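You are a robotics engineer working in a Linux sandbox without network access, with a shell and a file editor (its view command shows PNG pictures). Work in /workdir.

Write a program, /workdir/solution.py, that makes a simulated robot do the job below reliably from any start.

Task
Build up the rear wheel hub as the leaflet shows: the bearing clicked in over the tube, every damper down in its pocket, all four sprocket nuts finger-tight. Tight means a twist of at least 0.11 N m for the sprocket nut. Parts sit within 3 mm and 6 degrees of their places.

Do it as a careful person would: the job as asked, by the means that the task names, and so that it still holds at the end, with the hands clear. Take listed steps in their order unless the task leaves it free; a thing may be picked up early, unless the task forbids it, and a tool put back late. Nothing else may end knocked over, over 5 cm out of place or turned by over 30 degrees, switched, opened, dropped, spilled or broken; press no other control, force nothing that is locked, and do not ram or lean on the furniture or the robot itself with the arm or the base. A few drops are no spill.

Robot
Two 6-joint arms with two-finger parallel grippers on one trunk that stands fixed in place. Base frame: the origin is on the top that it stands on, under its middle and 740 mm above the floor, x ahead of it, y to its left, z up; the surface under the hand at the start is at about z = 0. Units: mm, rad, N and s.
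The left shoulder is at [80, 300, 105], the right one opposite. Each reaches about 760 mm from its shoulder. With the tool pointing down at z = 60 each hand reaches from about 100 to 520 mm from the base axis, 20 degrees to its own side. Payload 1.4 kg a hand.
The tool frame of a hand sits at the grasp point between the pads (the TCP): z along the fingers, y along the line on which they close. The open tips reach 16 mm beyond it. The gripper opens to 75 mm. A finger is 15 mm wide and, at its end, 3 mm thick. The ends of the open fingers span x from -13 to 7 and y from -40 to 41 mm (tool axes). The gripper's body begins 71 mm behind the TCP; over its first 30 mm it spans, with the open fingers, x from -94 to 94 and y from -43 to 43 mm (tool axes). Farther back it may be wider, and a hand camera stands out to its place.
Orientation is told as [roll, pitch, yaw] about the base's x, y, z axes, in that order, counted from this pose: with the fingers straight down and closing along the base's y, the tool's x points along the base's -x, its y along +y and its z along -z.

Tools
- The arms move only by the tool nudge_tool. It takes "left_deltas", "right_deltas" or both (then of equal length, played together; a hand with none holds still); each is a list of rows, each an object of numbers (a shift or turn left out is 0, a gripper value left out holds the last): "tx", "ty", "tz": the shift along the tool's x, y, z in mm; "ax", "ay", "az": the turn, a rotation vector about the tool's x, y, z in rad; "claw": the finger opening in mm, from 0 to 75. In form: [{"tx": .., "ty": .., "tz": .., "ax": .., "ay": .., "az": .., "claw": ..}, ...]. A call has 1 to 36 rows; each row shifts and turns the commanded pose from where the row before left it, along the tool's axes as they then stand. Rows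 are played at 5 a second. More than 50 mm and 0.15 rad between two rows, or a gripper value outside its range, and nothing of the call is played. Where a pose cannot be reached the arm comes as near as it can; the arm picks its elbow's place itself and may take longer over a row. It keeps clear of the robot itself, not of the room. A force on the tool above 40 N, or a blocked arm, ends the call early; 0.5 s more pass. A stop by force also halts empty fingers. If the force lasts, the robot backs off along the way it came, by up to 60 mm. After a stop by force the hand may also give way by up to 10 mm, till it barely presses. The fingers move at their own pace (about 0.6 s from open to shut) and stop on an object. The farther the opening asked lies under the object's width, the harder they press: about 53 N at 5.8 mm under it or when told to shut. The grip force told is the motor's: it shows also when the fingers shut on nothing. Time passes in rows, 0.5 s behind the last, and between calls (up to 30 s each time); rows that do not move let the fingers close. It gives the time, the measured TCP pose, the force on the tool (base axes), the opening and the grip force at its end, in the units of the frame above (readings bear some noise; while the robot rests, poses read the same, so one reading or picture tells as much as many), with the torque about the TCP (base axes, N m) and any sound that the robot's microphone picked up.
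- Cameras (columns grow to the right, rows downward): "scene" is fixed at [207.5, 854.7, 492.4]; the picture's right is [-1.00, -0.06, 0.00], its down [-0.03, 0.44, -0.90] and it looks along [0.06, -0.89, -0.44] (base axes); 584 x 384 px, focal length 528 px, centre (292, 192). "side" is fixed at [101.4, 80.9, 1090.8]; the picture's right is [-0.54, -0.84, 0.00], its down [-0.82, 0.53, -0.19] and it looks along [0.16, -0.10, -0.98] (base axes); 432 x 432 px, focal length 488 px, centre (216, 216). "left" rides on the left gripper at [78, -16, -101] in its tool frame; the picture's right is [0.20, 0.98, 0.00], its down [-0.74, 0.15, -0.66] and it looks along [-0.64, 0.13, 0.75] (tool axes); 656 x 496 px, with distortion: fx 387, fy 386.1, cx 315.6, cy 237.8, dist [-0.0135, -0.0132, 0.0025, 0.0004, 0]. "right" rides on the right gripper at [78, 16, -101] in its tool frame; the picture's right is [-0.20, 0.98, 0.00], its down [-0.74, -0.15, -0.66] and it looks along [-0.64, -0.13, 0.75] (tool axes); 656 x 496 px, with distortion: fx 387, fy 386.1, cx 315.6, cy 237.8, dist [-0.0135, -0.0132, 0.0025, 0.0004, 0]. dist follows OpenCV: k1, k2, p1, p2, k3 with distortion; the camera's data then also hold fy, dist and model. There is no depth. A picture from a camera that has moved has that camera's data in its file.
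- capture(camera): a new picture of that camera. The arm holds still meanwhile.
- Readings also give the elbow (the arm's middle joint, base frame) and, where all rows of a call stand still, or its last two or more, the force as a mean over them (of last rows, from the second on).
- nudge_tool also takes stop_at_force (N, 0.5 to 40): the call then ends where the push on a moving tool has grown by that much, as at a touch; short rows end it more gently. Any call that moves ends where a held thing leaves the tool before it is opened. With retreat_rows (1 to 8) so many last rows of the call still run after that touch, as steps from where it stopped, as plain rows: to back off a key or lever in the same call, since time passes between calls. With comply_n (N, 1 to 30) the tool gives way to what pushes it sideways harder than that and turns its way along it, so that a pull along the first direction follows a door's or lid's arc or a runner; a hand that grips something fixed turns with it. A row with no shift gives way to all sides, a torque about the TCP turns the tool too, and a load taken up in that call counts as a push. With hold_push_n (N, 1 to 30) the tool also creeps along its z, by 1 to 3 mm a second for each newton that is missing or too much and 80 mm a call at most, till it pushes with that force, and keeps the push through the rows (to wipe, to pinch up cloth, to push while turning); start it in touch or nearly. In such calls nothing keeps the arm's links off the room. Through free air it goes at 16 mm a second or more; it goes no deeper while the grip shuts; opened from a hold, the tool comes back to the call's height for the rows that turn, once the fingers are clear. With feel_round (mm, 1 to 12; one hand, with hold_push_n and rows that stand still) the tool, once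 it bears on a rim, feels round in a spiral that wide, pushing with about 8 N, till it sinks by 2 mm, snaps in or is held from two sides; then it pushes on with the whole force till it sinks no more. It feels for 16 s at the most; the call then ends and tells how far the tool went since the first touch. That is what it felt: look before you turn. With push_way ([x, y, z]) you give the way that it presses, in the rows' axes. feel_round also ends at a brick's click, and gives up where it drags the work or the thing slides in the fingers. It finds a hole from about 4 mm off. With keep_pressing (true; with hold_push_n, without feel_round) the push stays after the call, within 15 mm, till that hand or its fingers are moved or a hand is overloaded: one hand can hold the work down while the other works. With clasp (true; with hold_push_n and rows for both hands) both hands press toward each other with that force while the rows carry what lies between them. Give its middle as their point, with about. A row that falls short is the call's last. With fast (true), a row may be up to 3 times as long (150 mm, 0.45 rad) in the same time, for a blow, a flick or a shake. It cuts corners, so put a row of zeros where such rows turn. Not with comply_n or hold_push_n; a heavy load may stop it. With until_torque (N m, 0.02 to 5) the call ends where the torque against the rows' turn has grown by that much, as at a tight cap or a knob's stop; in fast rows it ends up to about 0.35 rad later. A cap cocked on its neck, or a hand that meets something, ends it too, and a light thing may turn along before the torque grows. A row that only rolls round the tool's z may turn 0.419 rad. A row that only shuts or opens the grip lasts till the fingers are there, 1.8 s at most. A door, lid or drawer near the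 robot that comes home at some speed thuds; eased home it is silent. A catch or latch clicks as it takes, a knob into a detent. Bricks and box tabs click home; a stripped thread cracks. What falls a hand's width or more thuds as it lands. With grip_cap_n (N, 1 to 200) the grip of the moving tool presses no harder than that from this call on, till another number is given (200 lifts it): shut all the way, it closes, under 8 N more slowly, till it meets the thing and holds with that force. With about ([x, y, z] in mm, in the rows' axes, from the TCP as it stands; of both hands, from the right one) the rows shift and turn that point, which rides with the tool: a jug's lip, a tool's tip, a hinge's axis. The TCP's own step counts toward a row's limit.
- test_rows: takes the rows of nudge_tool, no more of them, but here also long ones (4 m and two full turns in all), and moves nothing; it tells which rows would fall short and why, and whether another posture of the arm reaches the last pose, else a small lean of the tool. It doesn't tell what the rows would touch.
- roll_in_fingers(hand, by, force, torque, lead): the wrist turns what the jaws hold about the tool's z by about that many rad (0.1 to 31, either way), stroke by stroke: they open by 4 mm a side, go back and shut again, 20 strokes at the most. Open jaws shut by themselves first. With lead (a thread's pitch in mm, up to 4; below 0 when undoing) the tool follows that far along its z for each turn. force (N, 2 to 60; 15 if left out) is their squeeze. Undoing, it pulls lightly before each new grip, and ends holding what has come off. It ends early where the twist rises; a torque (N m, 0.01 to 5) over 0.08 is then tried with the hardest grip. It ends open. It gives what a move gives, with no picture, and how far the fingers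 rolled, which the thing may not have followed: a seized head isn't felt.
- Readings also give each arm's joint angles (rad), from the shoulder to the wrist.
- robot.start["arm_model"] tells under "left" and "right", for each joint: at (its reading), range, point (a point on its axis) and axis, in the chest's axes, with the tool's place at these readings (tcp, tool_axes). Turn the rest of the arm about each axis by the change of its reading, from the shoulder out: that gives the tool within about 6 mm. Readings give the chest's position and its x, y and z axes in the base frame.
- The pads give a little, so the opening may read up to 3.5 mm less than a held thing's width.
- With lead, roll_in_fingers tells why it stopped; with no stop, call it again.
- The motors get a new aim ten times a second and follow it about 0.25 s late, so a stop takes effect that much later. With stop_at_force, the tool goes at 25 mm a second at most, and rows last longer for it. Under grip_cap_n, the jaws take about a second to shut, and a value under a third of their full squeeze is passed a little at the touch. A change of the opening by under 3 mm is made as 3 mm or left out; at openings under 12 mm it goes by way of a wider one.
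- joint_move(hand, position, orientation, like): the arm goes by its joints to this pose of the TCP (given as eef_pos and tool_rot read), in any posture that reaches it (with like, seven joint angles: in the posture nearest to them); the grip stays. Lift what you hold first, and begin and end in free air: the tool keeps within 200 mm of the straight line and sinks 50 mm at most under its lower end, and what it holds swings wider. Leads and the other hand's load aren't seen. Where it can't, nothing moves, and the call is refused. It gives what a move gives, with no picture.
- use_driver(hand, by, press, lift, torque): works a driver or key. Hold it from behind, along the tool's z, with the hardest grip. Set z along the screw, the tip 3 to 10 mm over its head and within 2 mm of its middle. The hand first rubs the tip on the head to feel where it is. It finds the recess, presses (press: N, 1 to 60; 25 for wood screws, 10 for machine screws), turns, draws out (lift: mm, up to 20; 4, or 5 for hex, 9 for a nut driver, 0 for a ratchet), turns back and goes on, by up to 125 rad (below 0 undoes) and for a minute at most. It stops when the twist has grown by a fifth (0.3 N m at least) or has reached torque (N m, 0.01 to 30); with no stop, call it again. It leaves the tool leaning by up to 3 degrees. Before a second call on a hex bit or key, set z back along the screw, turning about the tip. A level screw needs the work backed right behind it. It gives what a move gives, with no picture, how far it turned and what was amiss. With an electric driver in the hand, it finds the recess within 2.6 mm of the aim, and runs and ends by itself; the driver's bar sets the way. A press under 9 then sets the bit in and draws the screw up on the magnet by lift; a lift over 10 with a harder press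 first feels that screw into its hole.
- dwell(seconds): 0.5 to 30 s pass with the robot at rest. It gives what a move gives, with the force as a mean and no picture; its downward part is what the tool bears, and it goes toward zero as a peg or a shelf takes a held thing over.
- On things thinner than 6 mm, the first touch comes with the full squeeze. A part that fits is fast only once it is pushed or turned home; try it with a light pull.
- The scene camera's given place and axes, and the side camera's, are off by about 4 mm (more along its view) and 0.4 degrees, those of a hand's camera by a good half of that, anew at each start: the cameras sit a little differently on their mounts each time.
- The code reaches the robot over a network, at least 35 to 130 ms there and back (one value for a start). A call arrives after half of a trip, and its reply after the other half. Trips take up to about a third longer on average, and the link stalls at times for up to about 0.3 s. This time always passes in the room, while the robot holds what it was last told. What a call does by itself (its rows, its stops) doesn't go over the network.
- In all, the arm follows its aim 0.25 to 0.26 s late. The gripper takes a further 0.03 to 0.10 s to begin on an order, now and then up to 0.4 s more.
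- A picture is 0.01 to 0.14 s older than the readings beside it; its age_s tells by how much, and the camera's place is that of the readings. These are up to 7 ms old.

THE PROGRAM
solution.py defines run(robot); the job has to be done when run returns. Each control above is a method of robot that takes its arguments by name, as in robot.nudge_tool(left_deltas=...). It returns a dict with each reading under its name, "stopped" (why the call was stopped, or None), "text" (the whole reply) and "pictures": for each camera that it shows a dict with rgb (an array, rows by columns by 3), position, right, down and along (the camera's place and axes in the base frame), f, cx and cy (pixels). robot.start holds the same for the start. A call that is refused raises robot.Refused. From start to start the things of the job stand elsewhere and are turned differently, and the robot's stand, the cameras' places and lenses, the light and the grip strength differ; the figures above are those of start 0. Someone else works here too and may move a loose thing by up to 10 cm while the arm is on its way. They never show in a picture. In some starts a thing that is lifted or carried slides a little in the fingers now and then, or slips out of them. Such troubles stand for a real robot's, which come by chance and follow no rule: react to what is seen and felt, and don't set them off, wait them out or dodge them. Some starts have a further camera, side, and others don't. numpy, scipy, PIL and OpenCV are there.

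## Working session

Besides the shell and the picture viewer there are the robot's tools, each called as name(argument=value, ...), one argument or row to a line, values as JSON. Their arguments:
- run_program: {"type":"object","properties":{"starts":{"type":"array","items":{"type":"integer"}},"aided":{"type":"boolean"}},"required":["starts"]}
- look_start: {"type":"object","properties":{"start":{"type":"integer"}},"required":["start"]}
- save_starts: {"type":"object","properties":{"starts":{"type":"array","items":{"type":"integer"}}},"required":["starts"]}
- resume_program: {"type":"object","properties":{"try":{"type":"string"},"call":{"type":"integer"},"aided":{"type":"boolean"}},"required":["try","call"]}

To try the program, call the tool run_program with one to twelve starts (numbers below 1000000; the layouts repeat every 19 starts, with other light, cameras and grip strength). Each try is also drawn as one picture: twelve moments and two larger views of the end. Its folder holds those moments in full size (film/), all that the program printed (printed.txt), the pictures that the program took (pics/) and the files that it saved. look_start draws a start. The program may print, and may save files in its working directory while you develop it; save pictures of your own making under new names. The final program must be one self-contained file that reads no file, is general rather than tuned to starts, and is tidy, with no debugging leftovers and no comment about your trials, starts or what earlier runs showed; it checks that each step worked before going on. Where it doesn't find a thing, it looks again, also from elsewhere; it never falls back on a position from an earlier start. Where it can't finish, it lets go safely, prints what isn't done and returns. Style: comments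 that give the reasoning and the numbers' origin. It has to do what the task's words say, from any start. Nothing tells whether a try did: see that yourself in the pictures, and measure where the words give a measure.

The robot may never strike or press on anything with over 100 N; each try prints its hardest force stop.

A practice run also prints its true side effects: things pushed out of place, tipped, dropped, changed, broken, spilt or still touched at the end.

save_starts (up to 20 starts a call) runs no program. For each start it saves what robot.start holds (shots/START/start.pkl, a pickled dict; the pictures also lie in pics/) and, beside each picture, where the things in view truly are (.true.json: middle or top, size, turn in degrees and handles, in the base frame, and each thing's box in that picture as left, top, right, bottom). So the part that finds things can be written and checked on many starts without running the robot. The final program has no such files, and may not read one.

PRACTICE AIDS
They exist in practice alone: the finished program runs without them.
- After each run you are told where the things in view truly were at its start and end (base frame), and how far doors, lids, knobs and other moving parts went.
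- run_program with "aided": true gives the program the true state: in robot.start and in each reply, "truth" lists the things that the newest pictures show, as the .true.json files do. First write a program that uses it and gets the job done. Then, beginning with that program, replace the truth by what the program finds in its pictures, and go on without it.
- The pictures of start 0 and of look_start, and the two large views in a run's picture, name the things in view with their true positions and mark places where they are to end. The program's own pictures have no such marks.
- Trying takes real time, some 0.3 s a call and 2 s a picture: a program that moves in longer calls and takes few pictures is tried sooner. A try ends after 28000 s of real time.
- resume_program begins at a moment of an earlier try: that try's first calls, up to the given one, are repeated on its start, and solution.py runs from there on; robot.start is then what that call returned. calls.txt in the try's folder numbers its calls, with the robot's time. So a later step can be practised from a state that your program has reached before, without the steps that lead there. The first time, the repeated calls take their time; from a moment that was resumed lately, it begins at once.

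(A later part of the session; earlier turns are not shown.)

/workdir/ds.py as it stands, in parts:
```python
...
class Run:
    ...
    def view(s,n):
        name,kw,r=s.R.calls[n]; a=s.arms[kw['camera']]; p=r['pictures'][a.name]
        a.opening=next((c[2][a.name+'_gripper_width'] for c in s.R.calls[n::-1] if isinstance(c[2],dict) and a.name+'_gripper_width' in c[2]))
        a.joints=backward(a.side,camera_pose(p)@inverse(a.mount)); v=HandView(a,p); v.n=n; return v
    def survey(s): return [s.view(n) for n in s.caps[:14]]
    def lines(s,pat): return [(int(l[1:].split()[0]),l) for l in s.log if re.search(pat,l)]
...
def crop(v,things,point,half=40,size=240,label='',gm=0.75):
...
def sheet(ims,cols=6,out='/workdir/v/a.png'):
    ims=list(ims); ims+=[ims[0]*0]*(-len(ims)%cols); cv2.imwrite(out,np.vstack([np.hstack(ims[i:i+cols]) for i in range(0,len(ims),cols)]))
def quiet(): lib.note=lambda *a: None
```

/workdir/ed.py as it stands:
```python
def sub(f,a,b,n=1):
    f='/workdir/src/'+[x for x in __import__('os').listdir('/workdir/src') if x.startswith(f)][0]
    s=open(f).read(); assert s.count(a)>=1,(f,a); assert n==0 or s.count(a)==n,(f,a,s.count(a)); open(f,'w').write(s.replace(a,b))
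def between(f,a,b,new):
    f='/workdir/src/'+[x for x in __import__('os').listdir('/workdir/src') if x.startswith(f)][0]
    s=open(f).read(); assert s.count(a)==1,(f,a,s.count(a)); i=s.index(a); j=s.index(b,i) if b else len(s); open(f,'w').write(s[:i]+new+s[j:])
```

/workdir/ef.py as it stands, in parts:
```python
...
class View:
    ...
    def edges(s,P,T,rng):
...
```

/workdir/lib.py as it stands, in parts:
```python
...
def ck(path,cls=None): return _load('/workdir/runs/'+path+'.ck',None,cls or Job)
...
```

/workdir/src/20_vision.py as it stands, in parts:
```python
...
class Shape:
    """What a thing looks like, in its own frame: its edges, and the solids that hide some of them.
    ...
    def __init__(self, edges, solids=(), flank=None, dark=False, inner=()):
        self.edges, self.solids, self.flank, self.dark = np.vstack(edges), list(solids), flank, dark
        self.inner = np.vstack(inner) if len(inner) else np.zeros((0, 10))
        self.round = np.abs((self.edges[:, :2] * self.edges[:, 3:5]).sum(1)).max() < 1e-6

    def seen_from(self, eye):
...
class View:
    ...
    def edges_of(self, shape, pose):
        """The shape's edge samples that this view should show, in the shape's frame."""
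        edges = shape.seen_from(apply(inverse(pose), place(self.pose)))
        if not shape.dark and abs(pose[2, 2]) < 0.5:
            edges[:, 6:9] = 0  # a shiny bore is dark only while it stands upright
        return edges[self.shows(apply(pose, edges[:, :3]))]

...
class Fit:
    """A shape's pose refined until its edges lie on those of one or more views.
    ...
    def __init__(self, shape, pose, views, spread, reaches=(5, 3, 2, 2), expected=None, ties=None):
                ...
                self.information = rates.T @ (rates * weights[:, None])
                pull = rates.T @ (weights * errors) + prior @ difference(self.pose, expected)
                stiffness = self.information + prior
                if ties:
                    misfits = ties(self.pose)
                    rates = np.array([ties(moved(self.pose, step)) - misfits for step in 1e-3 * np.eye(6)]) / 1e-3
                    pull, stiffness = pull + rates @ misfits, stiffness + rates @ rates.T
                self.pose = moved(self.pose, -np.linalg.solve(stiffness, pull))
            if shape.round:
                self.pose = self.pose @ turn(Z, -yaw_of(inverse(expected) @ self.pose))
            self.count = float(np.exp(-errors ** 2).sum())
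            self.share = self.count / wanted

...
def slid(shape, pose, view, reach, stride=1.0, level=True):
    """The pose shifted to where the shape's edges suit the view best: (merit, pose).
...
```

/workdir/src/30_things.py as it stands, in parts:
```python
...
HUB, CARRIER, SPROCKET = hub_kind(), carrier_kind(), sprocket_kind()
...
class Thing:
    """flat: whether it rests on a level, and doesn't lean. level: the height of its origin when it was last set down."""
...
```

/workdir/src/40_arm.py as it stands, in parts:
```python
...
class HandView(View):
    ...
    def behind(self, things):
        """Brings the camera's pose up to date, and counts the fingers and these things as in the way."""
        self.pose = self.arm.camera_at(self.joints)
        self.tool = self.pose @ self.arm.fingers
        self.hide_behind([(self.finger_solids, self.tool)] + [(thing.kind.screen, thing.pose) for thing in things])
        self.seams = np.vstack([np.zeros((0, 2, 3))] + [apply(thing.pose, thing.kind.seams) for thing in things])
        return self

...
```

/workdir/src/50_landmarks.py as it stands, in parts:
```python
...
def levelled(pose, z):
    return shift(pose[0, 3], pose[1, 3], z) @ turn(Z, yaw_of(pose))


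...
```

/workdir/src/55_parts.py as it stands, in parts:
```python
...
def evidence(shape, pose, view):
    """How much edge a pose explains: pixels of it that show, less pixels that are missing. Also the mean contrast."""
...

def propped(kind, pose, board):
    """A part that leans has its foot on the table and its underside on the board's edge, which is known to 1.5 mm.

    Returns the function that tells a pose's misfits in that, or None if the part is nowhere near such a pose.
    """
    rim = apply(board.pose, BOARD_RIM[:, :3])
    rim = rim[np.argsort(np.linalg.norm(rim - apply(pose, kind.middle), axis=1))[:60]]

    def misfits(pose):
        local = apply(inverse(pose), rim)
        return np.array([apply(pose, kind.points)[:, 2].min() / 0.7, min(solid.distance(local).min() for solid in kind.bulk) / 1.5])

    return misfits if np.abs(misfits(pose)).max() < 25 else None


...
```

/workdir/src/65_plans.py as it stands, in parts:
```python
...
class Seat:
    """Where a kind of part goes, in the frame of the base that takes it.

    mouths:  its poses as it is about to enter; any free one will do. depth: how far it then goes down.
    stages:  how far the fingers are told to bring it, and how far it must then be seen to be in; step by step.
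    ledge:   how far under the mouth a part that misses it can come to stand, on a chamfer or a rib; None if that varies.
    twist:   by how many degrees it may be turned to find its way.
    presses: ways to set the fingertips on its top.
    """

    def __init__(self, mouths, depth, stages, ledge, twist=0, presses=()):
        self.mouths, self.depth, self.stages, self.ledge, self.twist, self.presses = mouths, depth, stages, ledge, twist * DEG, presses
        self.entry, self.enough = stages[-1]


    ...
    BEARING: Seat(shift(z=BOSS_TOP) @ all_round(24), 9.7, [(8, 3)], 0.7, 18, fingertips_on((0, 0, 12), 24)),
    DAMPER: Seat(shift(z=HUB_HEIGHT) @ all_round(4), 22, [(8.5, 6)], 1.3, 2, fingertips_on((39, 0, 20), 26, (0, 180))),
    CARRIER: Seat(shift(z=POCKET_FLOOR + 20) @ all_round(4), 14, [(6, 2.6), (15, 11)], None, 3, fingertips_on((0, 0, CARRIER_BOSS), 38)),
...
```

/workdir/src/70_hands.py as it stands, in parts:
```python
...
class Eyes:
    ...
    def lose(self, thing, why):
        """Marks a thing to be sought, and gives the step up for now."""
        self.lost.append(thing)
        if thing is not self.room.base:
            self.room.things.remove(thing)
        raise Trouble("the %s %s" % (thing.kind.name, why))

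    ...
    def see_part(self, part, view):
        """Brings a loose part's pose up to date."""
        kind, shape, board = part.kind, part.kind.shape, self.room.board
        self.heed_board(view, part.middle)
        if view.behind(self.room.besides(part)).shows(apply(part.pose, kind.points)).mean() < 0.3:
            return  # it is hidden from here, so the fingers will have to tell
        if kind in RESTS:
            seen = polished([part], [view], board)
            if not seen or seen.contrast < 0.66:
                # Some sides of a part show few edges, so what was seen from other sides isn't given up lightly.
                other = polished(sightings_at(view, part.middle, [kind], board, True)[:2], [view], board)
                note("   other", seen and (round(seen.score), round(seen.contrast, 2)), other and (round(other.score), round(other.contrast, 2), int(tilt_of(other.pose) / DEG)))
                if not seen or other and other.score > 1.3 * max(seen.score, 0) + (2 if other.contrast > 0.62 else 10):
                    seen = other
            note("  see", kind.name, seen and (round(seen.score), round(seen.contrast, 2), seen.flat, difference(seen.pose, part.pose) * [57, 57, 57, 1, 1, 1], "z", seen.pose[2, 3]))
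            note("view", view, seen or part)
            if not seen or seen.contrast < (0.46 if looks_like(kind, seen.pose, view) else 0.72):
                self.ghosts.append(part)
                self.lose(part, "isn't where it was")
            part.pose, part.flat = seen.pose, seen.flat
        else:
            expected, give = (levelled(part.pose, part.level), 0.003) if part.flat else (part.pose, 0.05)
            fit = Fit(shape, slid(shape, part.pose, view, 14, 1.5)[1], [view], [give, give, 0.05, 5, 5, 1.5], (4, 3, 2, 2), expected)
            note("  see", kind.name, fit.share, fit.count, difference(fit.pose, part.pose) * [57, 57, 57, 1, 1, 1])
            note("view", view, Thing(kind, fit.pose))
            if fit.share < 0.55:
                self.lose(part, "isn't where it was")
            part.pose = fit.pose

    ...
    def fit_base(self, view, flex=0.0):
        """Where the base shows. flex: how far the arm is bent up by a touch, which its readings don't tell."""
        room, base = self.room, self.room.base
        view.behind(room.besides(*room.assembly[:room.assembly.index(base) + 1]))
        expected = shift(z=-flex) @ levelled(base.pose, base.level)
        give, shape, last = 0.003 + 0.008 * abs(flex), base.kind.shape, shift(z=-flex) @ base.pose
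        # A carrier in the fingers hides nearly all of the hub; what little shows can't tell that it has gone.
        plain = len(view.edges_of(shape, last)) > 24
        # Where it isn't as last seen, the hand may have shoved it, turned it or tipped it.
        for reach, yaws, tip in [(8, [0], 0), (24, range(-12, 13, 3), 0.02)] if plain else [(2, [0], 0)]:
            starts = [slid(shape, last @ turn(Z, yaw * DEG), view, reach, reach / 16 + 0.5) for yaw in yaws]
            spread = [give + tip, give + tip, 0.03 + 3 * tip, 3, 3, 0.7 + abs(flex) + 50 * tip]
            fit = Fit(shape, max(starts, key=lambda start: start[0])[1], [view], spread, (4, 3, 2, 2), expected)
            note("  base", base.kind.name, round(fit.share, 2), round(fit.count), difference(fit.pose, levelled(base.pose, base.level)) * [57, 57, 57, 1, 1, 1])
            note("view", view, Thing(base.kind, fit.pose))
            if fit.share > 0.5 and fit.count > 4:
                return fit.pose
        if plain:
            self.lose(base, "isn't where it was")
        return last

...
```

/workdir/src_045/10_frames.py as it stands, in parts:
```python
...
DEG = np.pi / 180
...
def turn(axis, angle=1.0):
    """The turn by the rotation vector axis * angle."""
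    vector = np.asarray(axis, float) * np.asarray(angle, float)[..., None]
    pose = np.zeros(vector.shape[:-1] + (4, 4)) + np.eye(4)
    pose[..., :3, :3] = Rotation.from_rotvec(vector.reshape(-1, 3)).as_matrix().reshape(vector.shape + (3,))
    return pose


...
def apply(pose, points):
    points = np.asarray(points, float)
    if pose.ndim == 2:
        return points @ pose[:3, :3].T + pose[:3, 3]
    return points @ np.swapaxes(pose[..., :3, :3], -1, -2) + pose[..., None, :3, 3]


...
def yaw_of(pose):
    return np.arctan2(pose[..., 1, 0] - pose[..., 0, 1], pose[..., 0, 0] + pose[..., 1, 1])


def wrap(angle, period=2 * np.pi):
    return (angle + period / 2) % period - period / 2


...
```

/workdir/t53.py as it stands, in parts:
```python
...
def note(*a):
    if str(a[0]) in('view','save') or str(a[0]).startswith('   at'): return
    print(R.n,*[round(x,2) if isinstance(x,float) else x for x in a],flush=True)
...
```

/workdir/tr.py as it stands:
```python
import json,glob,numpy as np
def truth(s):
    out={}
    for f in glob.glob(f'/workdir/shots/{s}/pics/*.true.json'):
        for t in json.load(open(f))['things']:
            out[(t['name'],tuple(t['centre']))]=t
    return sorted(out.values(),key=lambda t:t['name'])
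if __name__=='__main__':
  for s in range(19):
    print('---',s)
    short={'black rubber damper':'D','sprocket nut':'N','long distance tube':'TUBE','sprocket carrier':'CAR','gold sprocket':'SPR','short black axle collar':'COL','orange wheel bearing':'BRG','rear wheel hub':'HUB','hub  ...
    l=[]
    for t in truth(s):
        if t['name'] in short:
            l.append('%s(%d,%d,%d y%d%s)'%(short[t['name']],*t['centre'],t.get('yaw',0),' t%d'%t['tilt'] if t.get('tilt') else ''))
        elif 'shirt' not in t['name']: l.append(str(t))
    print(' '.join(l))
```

resume_program(
  try="045_start245",
  call=98,
)

```text
start 245: the program ran to its end; ended at 1508 s after 947 calls; force stops 1, the hardest at 40 N; side effects: none; picture: runs/048_start245/film.png
truly, at the start (base frame, mm): long distance tube middle [176.0, 36.0, 22.0], turned 174.0 degrees; black rubber damper middle [402.0, -154.0, 22.0], turned -111.0 degrees; black rubber damper middle [359.0, -327.0, 15.0], turned 89.0 degrees; black rubber damper middle [268.0, -286.0, 22.0], turned -95.0 degrees; sprocket carrier middle [280.0, 220.0, 33.0], turned -90.0 degrees; gold sprocket middle [392.0, 332.0, 29.0], turned -90.0 degrees; short black axle collar middle [170.0, -223.0, 12.0], turned 178.0 degrees; orange wheel bearing middle [169.0, 95.0, 6.0], turned -136.0 degrees; sprocket nut middle [483.0, -108.0, 19.0], turned 170.0 degrees; sprocket nut middle [499.0, -157.0, 7.0], turned -162.0 degrees; sprocket nut middle [183.0, -112.0, 7.0], turned -29.0 degrees; sprocket nut middle [377.0, -283.0, 19.0], turned -22.0 degrees; hub parts board middle [350.0, 60.0, 13.0], turned -90.0 degrees; rear wheel hub middle [315.0, 60.0, 49.0], turned -90.0 degrees; hub leaflet middle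 [625.0, 60.0, 133.0], turned -90.0 degrees; orange shop t-shirt middle [408.0, 633.0, 44.0], its own corners (two of the hem, then the upper outer ends) [[400.0, 727.0, 3.0], [426.0, 623.0, 2.0], [279.0, 714.0, 12.0], [467.0, 702.0, 1.0]], the middle of its top edge [376.0, 523.0, 5.0], 12% lying open
truly, at the end (base frame, mm): long distance tube middle [318.0, 62.0, 48.0], turned -147.0 degrees; black rubber damper middle [314.0, 101.0, 72.0], turned 95.0 degrees; black rubber damper middle [320.0, 23.0, 72.0], turned -85.0 degrees; black rubber damper middle [166.0, 59.0, 10.0], turned 0.0 degrees; black rubber damper middle [269.0, -285.0, 22.0], turned -95.0 degrees; sprocket carrier middle [280.0, 221.0, 33.0], turned -90.0 degrees; gold sprocket middle [392.0, 333.0, 29.0], turned -90.0 degrees; short black axle collar middle [170.0, -223.0, 12.0], turned 178.0 degrees; orange wheel bearing middle [317.0, 62.0, 76.0], turned -127.0 degrees; sprocket nut middle [484.0, -107.0, 19.0], turned 170.0 degrees; sprocket nut middle [499.0, -157.0, 7.0], turned -162.0 degrees; sprocket nut middle [183.0, -112.0, 7.0], turned -29.0 degrees; sprocket nut middle [378.0, -282.0, 19.0], turned -22.0 degrees; rear wheel hub middle [317.0, 62.0, 49.0], turned -86.0 degrees; hub parts board middle [351.0, 61.0, 13.0], turned -90.0 degrees
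damper: the damper has tipped in the fingers
damper: the damper has tipped in the fingers
damper: the damper has tipped in the fingers
damper: the damper has tipped in the fingers
damper: the damper doesn't go in
damper: the damper doesn't go in
damper: the damper doesn't go in
damper: the damper doesn't go in
damper: the damper has tipped in the fingers
damper: the damper has tipped in the fingers
damper: the damper has tipped in the fingers
damper: the damper doesn't go in
damper: the damper doesn't go in
damper: the damper doesn't go in
damper: the damper doesn't go in
damper: the damper doesn't go in
damper: the damper doesn't go in
damper: the damper has tipped in the fingers
damper: the damper has tipped in the fingers
damper: stopped in row 1 (left hand): the force on the tool passed its limit at 40 N (the readings are from after the stop); the commanded pose is now the measured one
nt
    raise Stuck("the %s won't get into its place" % kind.name)
<run_path>.Stuck: the damper won't get into its place
```

```bash
cd /workdir; grep -a "PLAN\|TROUBLE\|checkpoint\|onward\|took" runs/048_start245/log.txt | cut -c1-150 | head -70; cat v/t6_0.txt v/t6_1.txt | grep -a "FAIL\|no \|NO"
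```

```text
[98 3s] PLAN damper [456.  71.  22.] 0 left lean -8 cost 2.46 True [38.  0. 80.]
[106 16s]   took damper 28.8 [-0.12  0.03  0.09  0.35 -0.16 -0.89]
[109 20s]   onward True 1.47 [38.  0. 80.] 0
[138 153s] TROUBLE the damper has tipped in the fingers
[141 162s]   onward True 1.58 [ 0. 38. 80.] 0
[160 242s] TROUBLE the damper has tipped in the fingers
[163 254s]   onward True 1.6 [ -0. -38.  80.] 0
[186 360s] TROUBLE the damper has tipped in the fingers
[189 368s]   onward False inf [150.  60.  10.] 0
[196 382s] PLAN damper [150.  60.  10.] 0 left lean 0 cost 2.01 True [ 0. 38. 80.]
[203 389s]   took damper 28.8 [ 0.08  0.09 -0.08 -0.27 -0.16 -0.81]
[206 393s]   onward True 1.3 [ 0. 38. 80.] 0
[225 461s] TROUBLE the damper has tipped in the fingers
[228 469s]   onward True 3.19 [ -0. -38.  80.] 0
[273 670s] TROUBLE the damper doesn't go in
[276 679s]   onward False inf [150.  60.  10.] 0
[283 695s] PLAN damper [150.  60.  10.] 0 left lean 0 cost 2.08 True [ 0. 38. 80.]
[291 706s]   took damper 28.8 [ 0.22  0.12 -0.12  0.23 -0.14 -0.6 ]
[294 709s]   onward True 1.45 [ 0. 38. 80.] 0
[329 807s] checkpoint left3
[329 808s] PLAN damper [ 387. -156.   22.] 0 right lean -8 cost 2.53 True [ -0. -38.  80.]
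[339 825s]   took damper 29.0 [ 0.13  0.04 -0.27  0.28  0.47 -0.84]
[342 830s]   onward True 1.82 [ -0. -38.  80.] 0
[383 1018s] TROUBLE the damper doesn't go in
[386 1027s]   onward True 2.03 [ -0. -38.  80.] 0
[429 1237s] TROUBLE the damper doesn't go in
[432 1242s]   onward True 2.25 [ -0. -38.  80.] 0
[481 1558s] TROUBLE the damper doesn't go in
[484 1568s]   onward False inf [150.   0.  10.] 0
[491 1587s] PLAN damper [150.   0.  10.] 0 left lean 0 cost 2.21 True [ -0. -38.  80.]
[499 1609s]   took damper 28.8 [-0.15  0.14  0.17 -0.07 -0.19  0.51]
[502 1614s]   onward True 1.32 [ -0. -38.  80.] 0
[517 1692s] TROUBLE the damper has tipped in the fingers
[520 1705s]   onward True 1.47 [ -0. -38.  80.] 0
[557 1895s] checkpoint left2
[557 1895s] PLAN damper [ 343. -328.   16.] 23 right lean -8 cost 3.02 True [-38.   0.  80.]
[566 1927s]   took damper 29.0 [-0.21  0.09 -0.24  0.37 -0.31 -1.22]
[569 1934s]   onward True 2.61 [-38.   0.  80.] 0
[584 2050s] TROUBLE the damper has tipped in the fingers
[587 2065s]   onward False inf [150.  60.  10.] 0
[594 2091s] PLAN damper [150.  60.  10.] 0 left lean 0 cost 1.97 True [-38.   0.  80.]
[602 2125s]   took damper 29.0 [ 0.11  0.29  0.14 -0.36  0.07 -0.22]
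[605 2132s]   onward True 1.29 [-38.   0.  80.] 0
[620 2242s] TROUBLE the damper has tipped in the fingers
[623 2258s]   onward True 2.87 [-38.   0.  80.] 0
[660 2589s] TROUBLE the damper doesn't go in
[663 2606s]   onward False inf [150. 120.  10.] 0
[670 2634s] PLAN damper [150. 120.  10.] 0 left lean 0 cost 2.14 True [-38.   0.  80.]
[677 2651s]   took damper 28.8 [-0.14  0.07  0.15 -0.61  0.21 -0.79]
[680 2658s]   onward True 1.47 [-38.   0.  80.] 0
[727 3075s] TROUBLE the damper doesn't go in
[730 3088s]   onward True 2.34 [-38.   0.  80.] 0
[777 3459s] TROUBLE the damper doesn't go in
[780 3476s]   onward False inf [150.  60.  10.] 0
[787 3505s] PLAN damper [150.  60.  10.] 0 left lean -8 cost 2.17 True [-38.   0.  80.]
[794 3526s]   took damper 29.0 [-0.04  0.27 -0.09 -0.3  -0.28 -0.6 ]
[797 3533s]   onward True 1.36 [-38.   0.  80.] 0
[842 3947s] TROUBLE the damper doesn't go in
[845 3962s]   onward True 1.64 [-38.   0.  80.] 0
[884 4311s] TROUBLE the damper doesn't go in
[887 4330s]   onward True 1.75 [-38.   0.  80.] 0
[936 4693s] TROUBLE the damper doesn't go in
[939 4707s]   onward False inf [150.  60.  10.] 0
[946 4729s] PLAN damper [150.  60.  10.] 0 left lean -8 cost 2.21 True [-38.   0.  80.]
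[954 4745s]   took damper 29.0 [-0.18  0.14 -0.05 -0.41  0.35 -0.79]
[957 4752s]   onward True 1.48 [-38.   0.  80.] 0
[980 4899s] TROUBLE the damper has tipped in the fingers
[983 4915s]   onward False inf [150. 120.  10.] 0
[990 4949s] PLAN damper [150. 120.  10.] 0 left lean 0 cost 2.32 True [38.  0. 80.]
[997 4976s]   took damper 28.8 [ 0.02 -0.03  0.05  0.19  0.37 -0.65]
```

```bash
cd /workdir && grep -a "stands\|held\|by ray\|TROUBLE\|PLAN" runs/048_start245/log.txt | cut -c1-130 | head -90
```

```text
[98 3s] PLAN damper [456.  71.  22.] 0 left lean -8 cost 2.46 True [38.  0. 80.]
[109 20s]   held damper 0.65 189 0.71 [ 1.17 -0.94  0.61 -0.09  0.06  1.18] 28.8
[112 26s]   held damper 0.69 193 0.72 [ 0.47 -0.27  0.2  -0.23  0.08  0.13] 28.8
[114 29s]   held damper 0.61 156 0.66 [-0.32  0.    0.02 -0.01  0.02  0.18] 28.8
[116 34s]   held damper 0.61 120 0.63 [-0.25  0.22 -0.37 -0.22 -0.06  0.16] 28.8
[116 34s]    by ray -2.55
[116 34s]    stands [ 0.55 -0.52  0.66 -0.23  1.68 -1.3 ] lag 4.49 [2.9, -1.4, 13.1]
[118 45s]   held damper 0.55 124 0.63 [ 0.64 -0.37  1.37  0.73 -0.06  0.16] 28.8
[118 45s]    by ray -1.83
[118 45s]    stands [ 0.19 -0.11 -1.33 -0.82  1.7  -1.3 ] lag 4.6 [-0.4, -1.2, 9.9]
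[120 52s]   held damper 0.53 153 0.66 [ 0.09  0.23  0.1   0.07 -0.15  0.09] 28.8
[120 52s]    by ray -2.16
[120 52s]    stands [ 0.33 -0.1  -1.1  -0.38  0.99 -1.3 ] lag 5.1 [2.1, -2.3, 13.7]
[122 65s]   held damper 0.5 117 0.61 [-0.1  -0.1   0.86  0.86 -0.06 -0.01] 28.8
[122 65s]    by ray -1.06
[122 65s]    stands [ 0.51 -0.54 -2.67 -1.16  1.26 -1.06] lag 5.15 [-3.4, 1.3, 7.9]
[124 76s]   held damper 0.5 113 0.61 [ 0.2   0.41 -0.78 -0.7  -0.33  0.03] 28.8
[124 76s]    by ray -1.37
[124 76s]    stands [ 0.45  0.17 -1.06 -2.18 -0.41 -1.3 ] lag 5.81 [1.2, -2.1, 15.1]
[126 86s]   held damper 0.49 141 0.63 [ 0.16  0.03  0.23  0.24  0.09 -0.04] 28.8
[126 86s]    by ray -1.82
[126 86s]    stands [ 0.53  0.39 -0.42 -1.04 -0.58 -1.3 ] lag 5.21 [-0.5, -1.3, 12.1]
[128 99s]   held damper 0.53 143 0.63 [ 0.17  0.45  0.02 -0.17 -0.22  0.09] 28.8
[128 99s]    by ray -1.69
[128 99s]    stands [ 1.12  0.69 -0.59 -1.32 -0.07 -1.3 ] lag 5.38 [0.3, -2.8, 12.5]
[130 108s]   held damper 0.57 164 0.66 [-0.31 -0.16  0.8   0.87  0.18  0.04] 28.8
[130 108s]    by ray -0.98
[130 108s]    stands [ 0.93  0.02 -1.01  0.08  1.74 -0.98] lag 5.83 [2.2, -2.6, 13.7]
[132 120s]   held damper 0.58 125 0.63 [-0.36  0.15  0.03  0.27  0.05  0.06] 28.8
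[132 120s]    by ray -0.62
[132 120s]    stands [ 1.21 -0.27 -1.   -0.29  2.55 -0.62] lag 5.76 [-1.6, 0.7, 11.6]
[134 129s]   held damper 0.51 123 0.62 [ 0.3   0.03 -0.11 -0.35 -0.08  0.04] 28.8
[134 129s]    by ray -0.93
[134 129s]    stands [ 1.23  0.31 -0.28 -0.95  0.9  -0.93] lag 6.11 [2.2, -1.9, 13.7]
[136 143s]   held damper 0.51 114 0.61 [ 0.2   0.03 -0.03 -0.21 -0.04  0.04] 28.8
[136 143s]    by ray -0.98
[136 143s]    stands [ 1.25  0.07 -0.72 -1.4   0.9  -0.98] lag 6.26 [1.4, -1.7, 14.3]
[138 153s]   held damper 0.55 165 0.67 [ 0.16 -6.34 -0.58 -3.46  0.11  2.41] 28.8
[138 153s]    by ray -1.83
[138 153s]    stands [-4.86 -1.54  0.52  2.67 -3.06 -1.3 ] lag 6.02 [0.4, 0.1, 11.7]
[138 153s] TROUBLE the damper has tipped in the fingers
[144 169s]   held damper 0.56 175 0.69 [ 0.17  0.27 -0.19 -0.29 -0.21  0.11] 28.8
[146 172s]   held damper 0.58 172 0.68 [-0.03 -0.25  0.08 -0.02 -0.02  0.11] 28.8
[148 177s]   held damper 0.57 150 0.68 [-0.03 -0.35  0.41  0.25 -0.02 -0.04] 28.8
[148 177s]    by ray -2.94
[148 177s]    stands [-0.6  -0.17 -0.05 -1.71 -0.11 -1.3 ] lag 4.2 [2.4, 0.2, 14.5]
[150 190s]   held damper 0.53 156 0.68 [ 0.13  0.89  0.14  0.19 -0.41  0.21] 28.8
[150 190s]    by ray -1.53
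[150 190s]    stands [-1.37  0.78 -0.77 -2.14 -1.53 -1.3 ] lag 4.68 [2.1, 0.2, 12.7]
[152 197s]   held damper 0.53 137 0.65 [ 0.08 -0.08  0.15  0.05 -0.12  0.09] 28.8
[152 197s]    by ray -2.03
[152 197s]    stands [-1.3   0.94 -0.23 -1.38 -0.49 -1.3 ] lag 5.36 [2.9, 0.3, 15.3]
[154 208s]   held damper 0.57 147 0.66 [ 0.55  0.7  -0.9  -0.87 -0.64  0.06] 28.8
[154 208s]    by ray -1.73
[154 208s]    stands [-2.89  1.47  0.5  -2.03 -1.82 -1.3 ] lag 5.23 [2.6, -0.2, 17.2]
[156 216s]   held damper 0.56 147 0.66 [ 0.3   0.35 -0.21 -0.15 -0.24  0.  ] 28.8
[156 216s]    by ray -1.78
[156 216s]    stands [-2.55  1.43  0.61 -0.06 -1.49 -1.3 ] lag 5.6 [3.4, -0.4, 17.8]
[158 228s]   held damper 0.55 131 0.64 [ 0.43  0.24 -0.03 -0.12 -0.2   0.02] 28.8
[158 228s]    by ray -1.58
[158 228s]    stands [-3.72  1.87  1.06 -1.32 -2.7  -1.3 ] lag 5.42 [1.2, 1.6, 14.6]
[160 242s]   held damper 0.6 189 0.7 [-0.66 -6.89  0.15 -2.88  0.3   2.45] 28.6
[160 242s]    by ray -1.34
[160 242s]    stands [ 1.5  -5.55  0.3   4.34  4.17 -1.3 ] lag 6.15 [1.8, -0.9, 17.8]
[160 242s] TROUBLE the damper has tipped in the fingers
[166 266s]   held damper 0.6 183 0.7 [ 0.34 -0.13 -0.97 -1.27  0.03  0.6 ] 28.6
[168 269s]   held damper 0.58 157 0.65 [ 0.06 -0.21 -0.01 -0.22  0.02  0.28] 28.6
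[170 275s]   held damper 0.65 135 0.65 [ 0.56 -0.36  0.08 -0.26 -0.02  0.15] 28.6
[170 275s]    by ray -4.42
[170 275s]    stands [ 0.77 -0.2  -0.21  1.95 -0.4  -1.3 ] lag 3.11 [-1.9, -2.6, 12.0]
[172 286s]   held damper 0.56 145 0.66 [ 0.59  1.57 -0.15 -0.21 -1.02  0.43] 28.6
[172 286s]    by ray -2.06
[172 286s]    stands [ 2.12 -1.99 -0.33  3.27  1.05 -1.3 ] lag 3.71 [-2.4, 1.7, 7.4]
[174 295s]   held damper 0.55 139 0.65 [ 0.74 -0.14  0.26 -0.28 -0.21  0.32] 28.6
[174 295s]    by ray -3.14
[174 295s]    stands [ 2.62 -1.58 -0.16  2.31  0.03 -1.3 ] lag 4.98 [-1.0, -2.8, 11.1]
[176 304s]   held damper 0.5 114 0.6 [ 0.76  0.65  0.29  0.05 -0.52  0.21] 28.6
[176 304s]    by ray -4.07
[176 304s]    stands [ 2.78 -1.33 -0.76  0.34  1.18 -1.3 ] lag 3.87 [-2.4, -2.2, 10.6]
[178 318s]   held damper 0.57 128 0.61 [-1.12  1.62 -0.31  0.46 -0.77  0.41] 30.2
[178 318s]    stands [ 2.1  -2.92 -1.71  1.07  0.79 -5.07] lag 0.65 [-2.5, 2.1, 2.7]
[180 327s]   held damper 0.55 164 0.64 [-0.48 -2.53  0.22 -0.25  0.11  0.17] 30.2
[180 327s]    by ray -1.07
[180 327s]    stands [-0.17 -0.07 -0.57  0.7   1.03 -1.07] lag 5.09 [-0.5, -0.3, 13.3]
[182 337s]   held damper 0.59 141 0.63 [ 0.03 -0.18 -0.2  -0.53 -0.13  0.3 ] 30.2
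[182 337s]    by ray -3.77
[182 337s]    stands [-0.1  -0.13 -1.9   2.    0.56 -1.3 ] lag 3.07 [-4.7, 3.6, 4.5]
[184 347s]   held damper 0.48 117 0.57 [ 0.43 -0.11 -0.11 -0.4  -0.95  0.39] 30.2
[184 347s]    by ray 2.55
[184 347s]    stands [-0.86  0.5   1.12  0.17 -0.17  0.  ] lag 8.84 [-0.5, 1.9, 22.8]
```

```bash
cd /workdir && cat > t66.py <<'E'
from ds import *
import sys
quiet(); r=Run('045_start245'); ims=[]
for n in (98,110):
    v=r.view(n).behind([]); H=r.L[HUB].pose
    out=[]
    for yaw in np.arange(-8,5,1.):
        f=Fit(HUB.shape,slid(HUB.shape,H@turn(Z,yaw*DEG),v,8,1)[1],[v],[0.003,0.003,0.0005,3,3,.7],(4,3,2,2))
        out.append((yaw,round(f.share,2),round(evidence(HUB.shape,f.pose,v)[0])))
        if yaw in (-4,0): ims.append(crop(v,[Thing(HUB,f.pose)],apply(H,[0,0,68.]),70,700,'%d %d'%(n,yaw),.7))
    print(n,out)
sheet(ims,2)
import glob
for d in sorted(glob.glob('runs/04[245]_start*')):
    if not os.path.exists(d+'/survey.ck'): continue
    job=ck(d[5:]+'/survey'); s=int(d.split('start')[1]); tr=layout_truth(s%19); L={t.kind:t for t in job.room.things}; b=yaw_of(job.room.board.pose)
    T={t['name']:t.get('yaw') for t in tr}
    print(d[5:],s%19,[(k.name,round(wrap(yaw_of(L[k].pose)-b-(T[n]-T['hub parts board'])*DEG,np.pi/2)/DEG,1)) for k,n in ((HUB,'rear wheel hub'),(CARRIER,'sprocket carrier'),(SPROCKET,'gold sprocket'))],T['rear wheel hub'])
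E
python3 t66.py 2>&1 | sed 's/np.float64//g'
```

```text
98 [((-8.0), 0.59, 399), ((-7.0), 0.56, 373), ((-6.0), 0.56, 346), ((-5.0), 0.57, 450), ((-4.0), 0.74, 548), ((-3.0), 0.56, 446), ((-2.0), 0.53, 305), ((-1.0), 0.56, 379), ((0.0), 0.58, 429), ((1.0), 0.6, 407), ((2.0), 0.61, 402), ((3.0), 0.57, 345), ((4.0), 0.55, 331)]
110 [((-8.0), 0.54, 292), ((-7.0), 0.5, 236), ((-6.0), 0.48, 221), ((-5.0), 0.54, 356), ((-4.0), 0.62, 364), ((-3.0), 0.5, 263), ((-2.0), 0.49, 175), ((-1.0), 0.52, 247), ((0.0), 0.55, 317), ((1.0), 0.54, 292), ((2.0), 0.53, 259), ((3.0), 0.51, 226), ((4.0), 0.49, 215)]
042_start190 0 [('hub', (-0.0)), ('carrier', (0.0)), ('sprocket', (0.0))] -90.0
042_start192 2 [('hub', (0.1)), ('carrier', (0.1)), ('sprocket', (-0.0))] -90.0
042_start193 3 [('hub', (-0.0)), ('carrier', (-0.1)), ('sprocket', (-0.0))] -90.0
042_start195 5 [('hub', (-0.0)), ('carrier', (-0.0)), ('sprocket', (0.0))] -90.0
042_start197 7 [('hub', (0.1)), ('carrier', (0.0)), ('sprocket', (-0.0))] -90.0
042_start198 8 [('hub', (0.1)), ('carrier', (-0.0)), ('sprocket', (0.1))] -90.0
042_start199 9 [('hub', (0.1)), ('carrier', (-0.1)), ('sprocket', (-0.0))] -90.0
042_start203 13 [('hub', (0.1)), ('carrier', (-0.1)), ('sprocket', (-0.1))] -90.0
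042_start204 14 [('hub', (-0.0)), ('carrier', (0.1)), ('sprocket', (0.1))] -90.0
042_start207 17 [('hub', (0.1)), ('carrier', (-0.1)), ('sprocket', (-0.0))] -90.0
044_start213 4 [('hub', (-0.0)), ('carrier', (0.1)), ('sprocket', (-0.1))] -90.0
044_start214 5 [('hub', (-0.1)), ('carrier', (-0.1)), ('sprocket', (-0.0))] -90.0
044_start215 6 [('hub', (0.1)), ('carrier', (-0.2)), ('sprocket', (-0.1))] -90.0
044_start217 8 [('hub', (0.0)), ('carrier', (-0.1)), ('sprocket', (0.0))] -90.0
044_start219 10 [('hub', (0.0)), ('carrier', (-0.5)), ('sprocket', (-0.1))] -90.0
044_start220 11 [('hub', (0.0)), ('carrier', (0.1)), ('sprocket', (-0.0))] -90.0
044_start221 12 [('hub', (0.1)), ('carrier', (0.1)), ('sprocket', (-0.0))] -90.0
044_start223 14 [('hub', (0.0)), ('carrier', (0.2)), ('sprocket', (-0.0))] -90.0
044_start225 16 [('hub', (0.0)), ('carrier', (-0.3)), ('sprocket', (-0.0))] -90.0
044_start227 18 [('hub', (0.1)), ('carrier', (-0.1)), ('sprocket', (-0.0))] -90.0
045_start228 0 [('hub', (-0.0)), ('carrier', (0.2)), ('sprocket', (0.0))] -90.0
045_start229 1 [('hub', (0.1)), ('carrier', (0.2)), ('sprocket', (0.0))] -90.0
045_start230 2 [('hub', (0.1)), ('carrier', (0.2)), ('sprocket', (0.0))] -90.0
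045_start231 3 [('hub', (-0.0)), ('carrier', (0.0)), ('sprocket', (-0.0))] -90.0
045_start235 7 [('hub', (0.0)), ('carrier', (-0.0)), ('sprocket', (-0.0))] -90.0
045_start236 8 [('hub', (0.0)), ('carrier', (-0.2)), ('sprocket', (0.1))] -90.0
045_start237 9 [('hub', (0.1)), ('carrier', (-0.1)), ('sprocket', (-0.0))] -90.0
045_start240 12 [('hub', (0.1)), ('carrier', (-0.3)), ('sprocket', (-0.0))] -90.0
045_start243 15 [('hub', (-0.0)), ('carrier', (-0.1)), ('sprocket', (-0.0))] -90.0
045_start245 17 [('hub', (4.1)), ('carrier', (0.1)), ('sprocket', (-0.0))] -90.0
```

View /workdir/v/a.png

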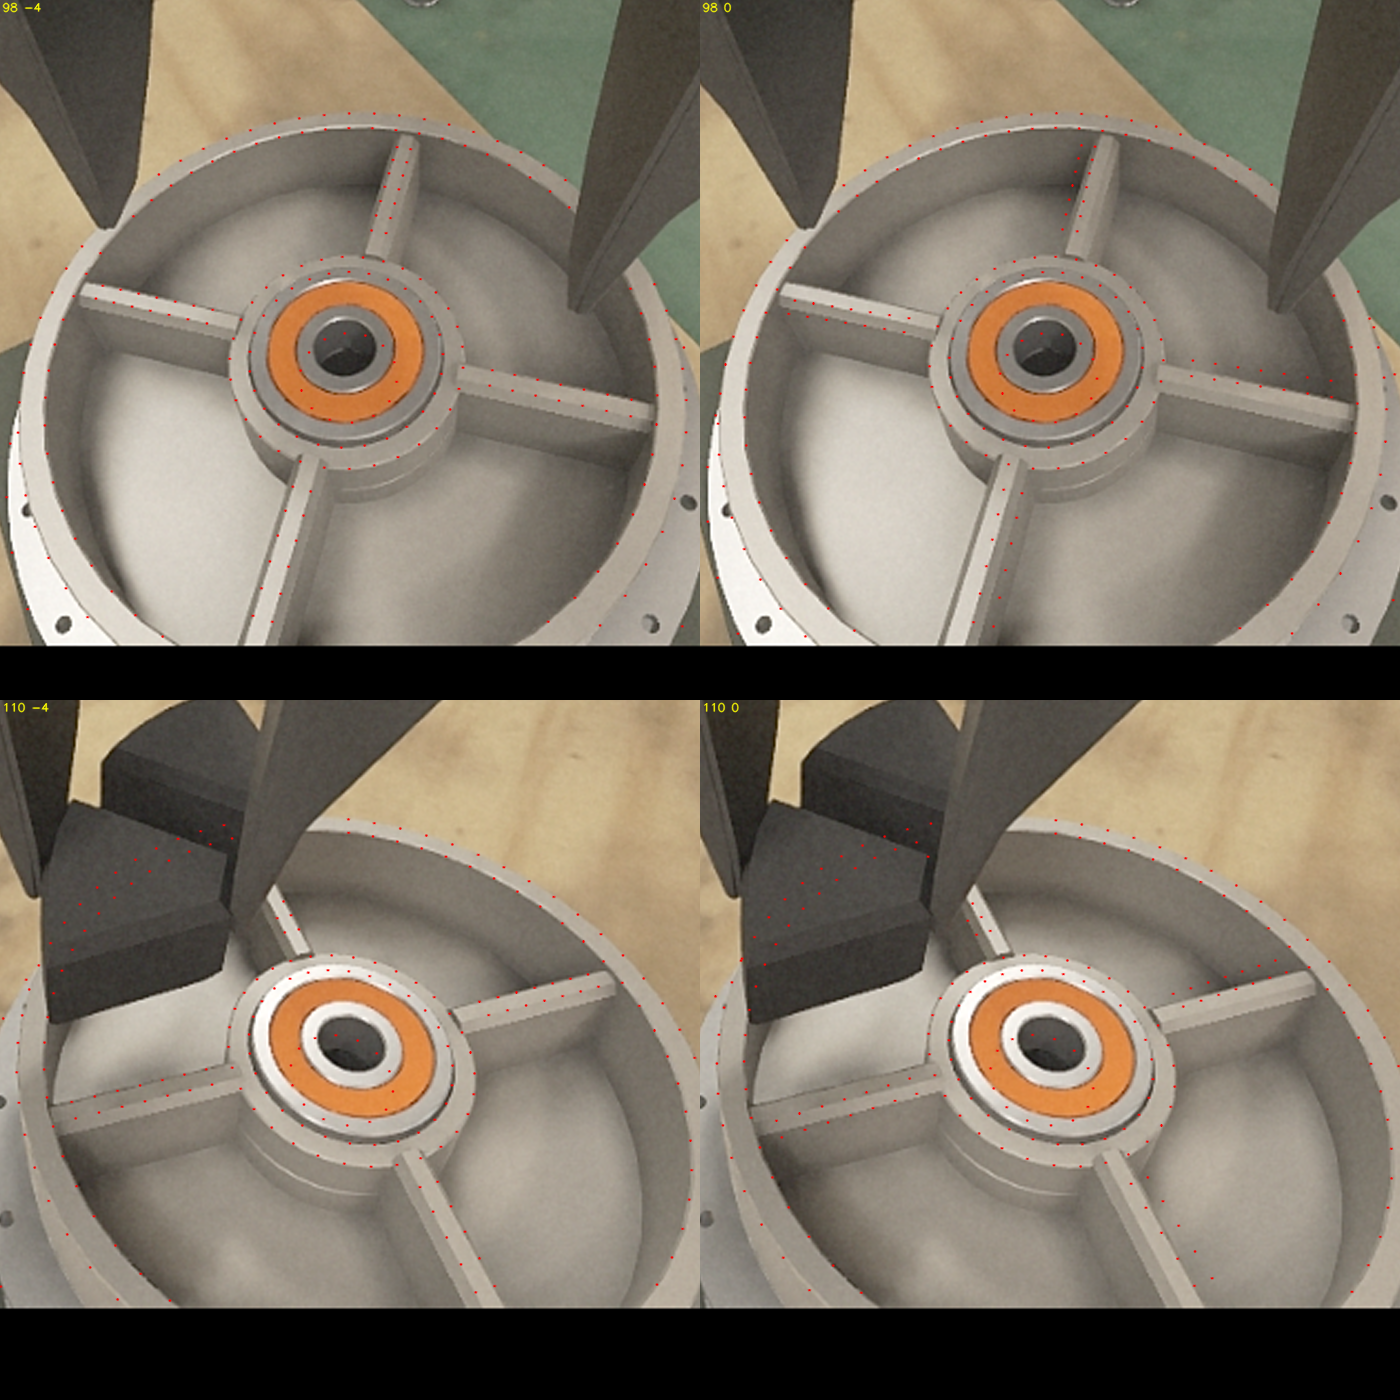

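```bash
cd /workdir && cat > t67.py <<'E'
from ds import *
import sys
quiet(); cv2.setNumThreads(1)
RIBS=Shape([HUB.shape.edges[HUB.shape.edges[:,2]==68.7]],HUB.shape.solids)
for name in sys.argv[1:]:
    r=Run(name); H=r.L[HUB].pose; out=[]
    for n in sorted({n for n,l in r.lines('base hub')})[:34]:
        v=r.view(n).behind([])
        if len(v.edges_of(HUB.shape,H))<24: continue
        f=Fit(HUB.shape,slid(HUB.shape,H,v,16,1.5)[1],[v],[0.004,0.004,0.03,3,3,1],(4,3,2,2))
        if f.share<.3: continue
        H=levelled(f.pose,14); N=len(v.edges_of(RIBS,f.pose))
        yaws=np.arange(-6,6.1,.5); s=np.array([evidence(RIBS,f.pose@turn(Z,y*DEG),v)[1] for y in yaws])
        near=abs(yaws)<2
        out.append('%d:%.2f/%.2f@%g'%(N,s[near].max(),s[~near].max(),yaws[~near][s[~near].argmax()])+('*' if s[~near].max()>s[near].max() else ''))
    print(name,*out,flush=True)
E
python3 t67.py 045_start245 045_start228 045_start229 045_start230 & python3 t67.py 045_start231 045_start235 045_start237 045_start240; wait
```

```text
045_start231 54:0.72/0.50@-5 56:0.72/0.45@-5 56:0.75/0.48@-4.5 54:0.79/0.50@-4.5 54:0.83/0.49@5 44:0.81/0.65@4 32:0.75/0.59@4 38:0.71/0.63@4 29:0.73/0.66@4 29:0.72/0.65@4 56:0.75/0.60@4 56:0.77/0.54@4 56:0.74/0.52@4 55:0.82/0.56@4 56:0.69/0.49@4.5 56:0.69/0.52@4 54:0.65/0.52@5 23:0.88/0.64@-4 17:0.90/0.72@-3.5 56:0.60/0.49@5 55:0.73/0.47@-4 54:0.71/0.48@-4 29:0.88/0.67@-4 34:0.82/0.57@-4 51:0.88/0.63@-5 45:0.85/0.55@-4.5 42:0.87/0.56@4.5 31:0.92/0.64@-4.5 33:0.91/0.63@5.5 56:0.78/0.65@4.5 53:0.78/0.65@4.5 50:0.81/0.60@4.5 24:0.92/0.80@-4 17:0.90/0.85@4
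045_start245 49:0.46/0.76@-4* 55:0.48/0.73@-4* 56:0.44/0.72@-3.5* 56:0.44/0.73@-4* 56:0.45/0.76@-4* 42:0.53/0.84@-4* 42:0.53/0.82@-3.5* 36:0.57/0.71@-4* 29:0.55/0.74@-4.5* 29:0.48/0.71@-4* 56:0.48/0.74@-4* 56:0.49/0.80@-4* 56:0.47/0.76@-4* 54:0.49/0.81@-4* 44:0.51/0.71@-4.5* 43:0.49/0.79@-4* 43:0.46/0.72@-4* 43:0.47/0.73@-4* 43:0.45/0.74@-4* 43:0.47/0.73@-4* 43:0.45/0.70@-4* 43:0.48/0.69@-3.5* 43:0.47/0.73@-3.5* 44:0.49/0.72@-4* 43:0.49/0.71@-4* 44:0.48/0.73@-4* 44:0.43/0.71@-4* 45:0.44/0.69@-4* 44:0.47/0.72@-4* 44:0.46/0.72@-4* 44:0.44/0.69@-3.5* 44:0.44/0.68@-3.5* 44:0.50/0.73@-4.5* 44:0.43/0.77@-4*
045_start235 47:0.71/0.51@-4.5 51:0.75/0.52@-4 56:0.71/0.49@-4.5 54:0.74/0.49@-4.5 54:0.78/0.48@-5 42:0.61/0.49@3.5 42:0.63/0.48@4.5 50:0.64/0.59@4 32:0.55/0.49@4 29:0.54/0.47@4 56:0.75/0.53@4 56:0.76/0.47@4 56:0.77/0.48@5 52:0.80/0.50@5 44:0.68/0.48@4 43:0.67/0.48@3.5 43:0.73/0.55@4 23:0.68/0.43@4 17:0.70/0.53@3.5 56:0.67/0.43@-4 56:0.63/0.42@-4.5 55:0.64/0.43@-4 27:0.83/0.64@4.5 18:0.84/0.70@3.5 51:0.73/0.56@4 53:0.70/0.58@-4.5 51:0.74/0.53@4 23:0.82/0.65@4 19:0.80/0.66@4 46:0.85/0.67@-4 44:0.80/0.63@-4 43:0.79/0.60@-4.5 30:0.86/0.66@5 35:0.82/0.59@5
045_start228 48:0.84/0.51@-4 42:0.86/0.58@4 42:0.84/0.53@4 42:0.83/0.52@-4.5 42:0.73/0.57@3.5 42:0.73/0.57@4.5 48:0.76/0.50@-4 30:0.77/0.50@-4.5 29:0.72/0.49@-4.5 53:0.84/0.53@-4.5 44:0.87/0.55@-4.5 42:0.82/0.57@-4.5 49:0.88/0.56@4.5 55:0.75/0.55@5 53:0.78/0.57@4.5 53:0.77/0.58@5 28:0.72/0.45@-5.5 16:0.69/0.54@3.5 56:0.71/0.47@-4.5 56:0.70/0.49@-4.5 54:0.71/0.50@-4 26:0.90/0.67@4.5 19:0.91/0.76@3.5 42:0.86/0.59@-5 44:0.83/0.61@4.5 43:0.89/0.62@-4 29:0.88/0.64@-4 34:0.86/0.66@-5.5 56:0.42/0.35@-3.5 55:0.48/0.38@-4.5 49:0.43/0.36@-5 26:0.91/0.68@4 19:0.88/0.69@-4
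045_start229 50:0.66/0.48@-4.5 54:0.64/0.46@-5 54:0.65/0.47@-4.5 56:0.66/0.46@-5 54:0.69/0.47@-4.5 54:0.70/0.47@5 42:0.80/0.54@4 42:0.79/0.52@4 38:0.64/0.52@4 29:0.70/0.55@4 29:0.69/0.55@4 56:0.70/0.49@4 56:0.76/0.50@4 56:0.73/0.47@4 54:0.78/0.49@4.5 56:0.68/0.51@5 55:0.74/0.55@-4.5 54:0.75/0.61@-4 26:0.81/0.50@-4 16:0.80/0.62@3.5 56:0.67/0.50@-5 51:0.71/0.62@-4.5 50:0.68/0.58@-4.5 26:0.86/0.68@5 17:0.89/0.71@4 55:0.74/0.61@4.5 51:0.79/0.62@4.5 51:0.81/0.63@4.5 28:0.80/0.67@4.5 17:0.79/0.73@4 28:0.87/0.62@-4 28:0.87/0.62@-4.5 27:0.83/0.56@5 29:0.88/0.61@-4.5
045_start237 55:0.71/0.48@-4.5 54:0.73/0.51@-4.5 56:0.74/0.52@-4.5 56:0.79/0.50@-4.5 42:0.65/0.55@4 42:0.62/0.52@4.5 56:0.76/0.51@-5 55:0.79/0.53@4.5 48:0.79/0.53@4 54:0.80/0.51@-5 48:0.82/0.54@-4.5 44:0.76/0.58@-4.5 51:0.82/0.56@-4.5 56:0.65/0.50@-5 56:0.60/0.48@-4.5 54:0.59/0.50@-4 24:0.82/0.57@4 20:0.80/0.62@4 56:0.71/0.49@-4 53:0.73/0.50@4 53:0.73/0.55@4.5 31:0.80/0.69@-4.5 19:0.84/0.81@-4 47:0.82/0.61@-4 45:0.77/0.58@-5 44:0.85/0.57@-4.5 45:0.87/0.64@-4.5 29:0.88/0.56@-3.5 35:0.86/0.51@-4 56:0.73/0.59@4 53:0.76/0.61@-4.5 51:0.75/0.58@4 25:0.89/0.57@-4 20:0.86/0.56@-4
045_start230 51:0.70/0.51@-4.5 55:0.73/0.53@4 55:0.71/0.53@-4.5 55:0.73/0.52@-4.5 54:0.74/0.53@-4.5 54:0.75/0.54@-4.5 42:0.85/0.60@4 42:0.82/0.58@4 42:0.68/0.64@4 29:0.69/0.59@4 29:0.71/0.58@4 56:0.81/0.57@4 56:0.80/0.56@4 56:0.80/0.56@4.5 55:0.85/0.56@4 53:0.67/0.47@4 53:0.70/0.48@5 53:0.71/0.50@5.5 31:0.79/0.58@4 35:0.86/0.55@4 53:0.66/0.46@-4.5 51:0.65/0.56@-5 49:0.62/0.53@-4 24:0.91/0.67@4.5 17:0.93/0.82@3.5 56:0.70/0.52@4.5 51:0.75/0.56@4 50:0.76/0.55@4 28:0.85/0.71@4.5 16:0.81/0.77@4 45:0.84/0.67@-4.5 44:0.82/0.62@-4 43:0.79/0.62@-4.5 32:0.93/0.71@5
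045_start240 50:0.67/0.46@-4.5 56:0.66/0.44@-4.5 54:0.67/0.42@4 53:0.69/0.45@-4.5 56:0.68/0.44@4.5 56:0.73/0.48@-4.5 42:0.82/0.54@4 42:0.81/0.53@4 42:0.63/0.55@4 31:0.70/0.52@4.5 29:0.70/0.51@4 56:0.73/0.50@4 56:0.78/0.46@4 56:0.76/0.47@4 56:0.80/0.48@4.5 55:0.64/0.49@4 51:0.65/0.52@4.5 49:0.66/0.50@4.5 23:0.82/0.57@-4 16:0.83/0.64@-3.5 46:0.72/0.49@4.5 43:0.69/0.52@4 42:0.75/0.54@4 31:0.79/0.57@-5.5 33:0.74/0.49@-5.5 55:0.66/0.44@-3.5 54:0.58/0.43@-3.5 53:0.69/0.45@-5.5 29:0.90/0.57@5.5 33:0.87/0.52@5.5 54:0.78/0.53@4 53:0.77/0.54@-4 53:0.75/0.55@-4 23:0.89/0.71@4
```

```bash
cd /workdir && python3 - <<'E'
from ed import *
sub('20',"""        self.round = np.abs((self.edges[:, :2] * self.edges[:, 3:5]).sum(1)).max() < 1e-6
""","""        self.marks = self.edges[np.abs((self.edges[:, :2] * self.edges[:, 3:5]).sum(1)) > 1e-6]  # those that tell its turn
""")
sub('20',"            if shape.round:\n","            if not len(shape.marks):\n")
sub('55',"def propped(",'''def turned_right(shape, pose, view):
    """A big thing's fit may have locked on to the wrong edges of its ribs or studs, some degrees off. This undoes that."""
    marks, yaws = Shape([shape.marks], shape.solids), np.arange(-9, 9.1, 0.5)
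    contrasts = np.array([evidence(marks, pose @ turn(Z, yaw * DEG), view)[1] for yaw in yaws])
    # The right edges show with a contrast of about 0.75, the wrong ones with 0.5.
    if len(view.edges_of(marks, pose)) >= 24 and contrasts.max() > max(0.6, contrasts[np.abs(yaws) < 2].max() + 0.1):
        note("  TURNED", yaws[contrasts.argmax()], contrasts.max(), contrasts[np.abs(yaws) < 2].max())
        return pose @ turn(Z, yaws[contrasts.argmax()] * DEG)
    return pose


def propped(''')
sub('70',"""            if fit.share > 0.5 and fit.count > 4:
                return fit.pose
""","""            if fit.share > 0.5 and fit.count > 4:
                return turned_right(shape, fit.pose, view)
""")
sub('70',"""                self.lose(part, "isn't where it was")
            part.pose = fit.pose
""","""                self.lose(part, "isn't where it was")
            part.pose = turned_right(shape, fit.pose, view)
""")
sub('65',"[(8.5, 6)], 1.3, 2,","[(8.5, 6)], None, 2,")
sub('65',"can come to stand, on a chamfer or a rib; None if that varies.","can come to stand, on a chamfer; None if that varies.")
E
grep -n "\.round\b[^(]" src/*.py; cat t53.py; (timeout 500 python3 t53.py 045_start229 > v/r229.txt 2>&1 &  timeout 500 python3 t53.py 045_start231 > v/r231.txt 2>&1; wait); grep -a "TURNED\|END\|Error\|TROUBLE" v/r229.txt v/r231.txt | cut -c1-150
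```

```text
# survey + first mount, replayed leniently from the start
from t31 import *
name=sys.argv[1]; R=Lenient(name)
def note(*a):
    if str(a[0]) in('view','save') or str(a[0]).startswith('   at'): return
    print(R.n,*[round(x,2) if isinstance(x,float) else x for x in a],flush=True)
lib.note=note; np.set_printoptions(legacy='1.25',precision=1)
job=Job(R)
try: job.survey(ORDER); job.build()
except EndOfReplay as e: print('END',e)
v/r231.txt:512 TROUBLE the nut isn't where it was
v/r231.txt:END 519
```

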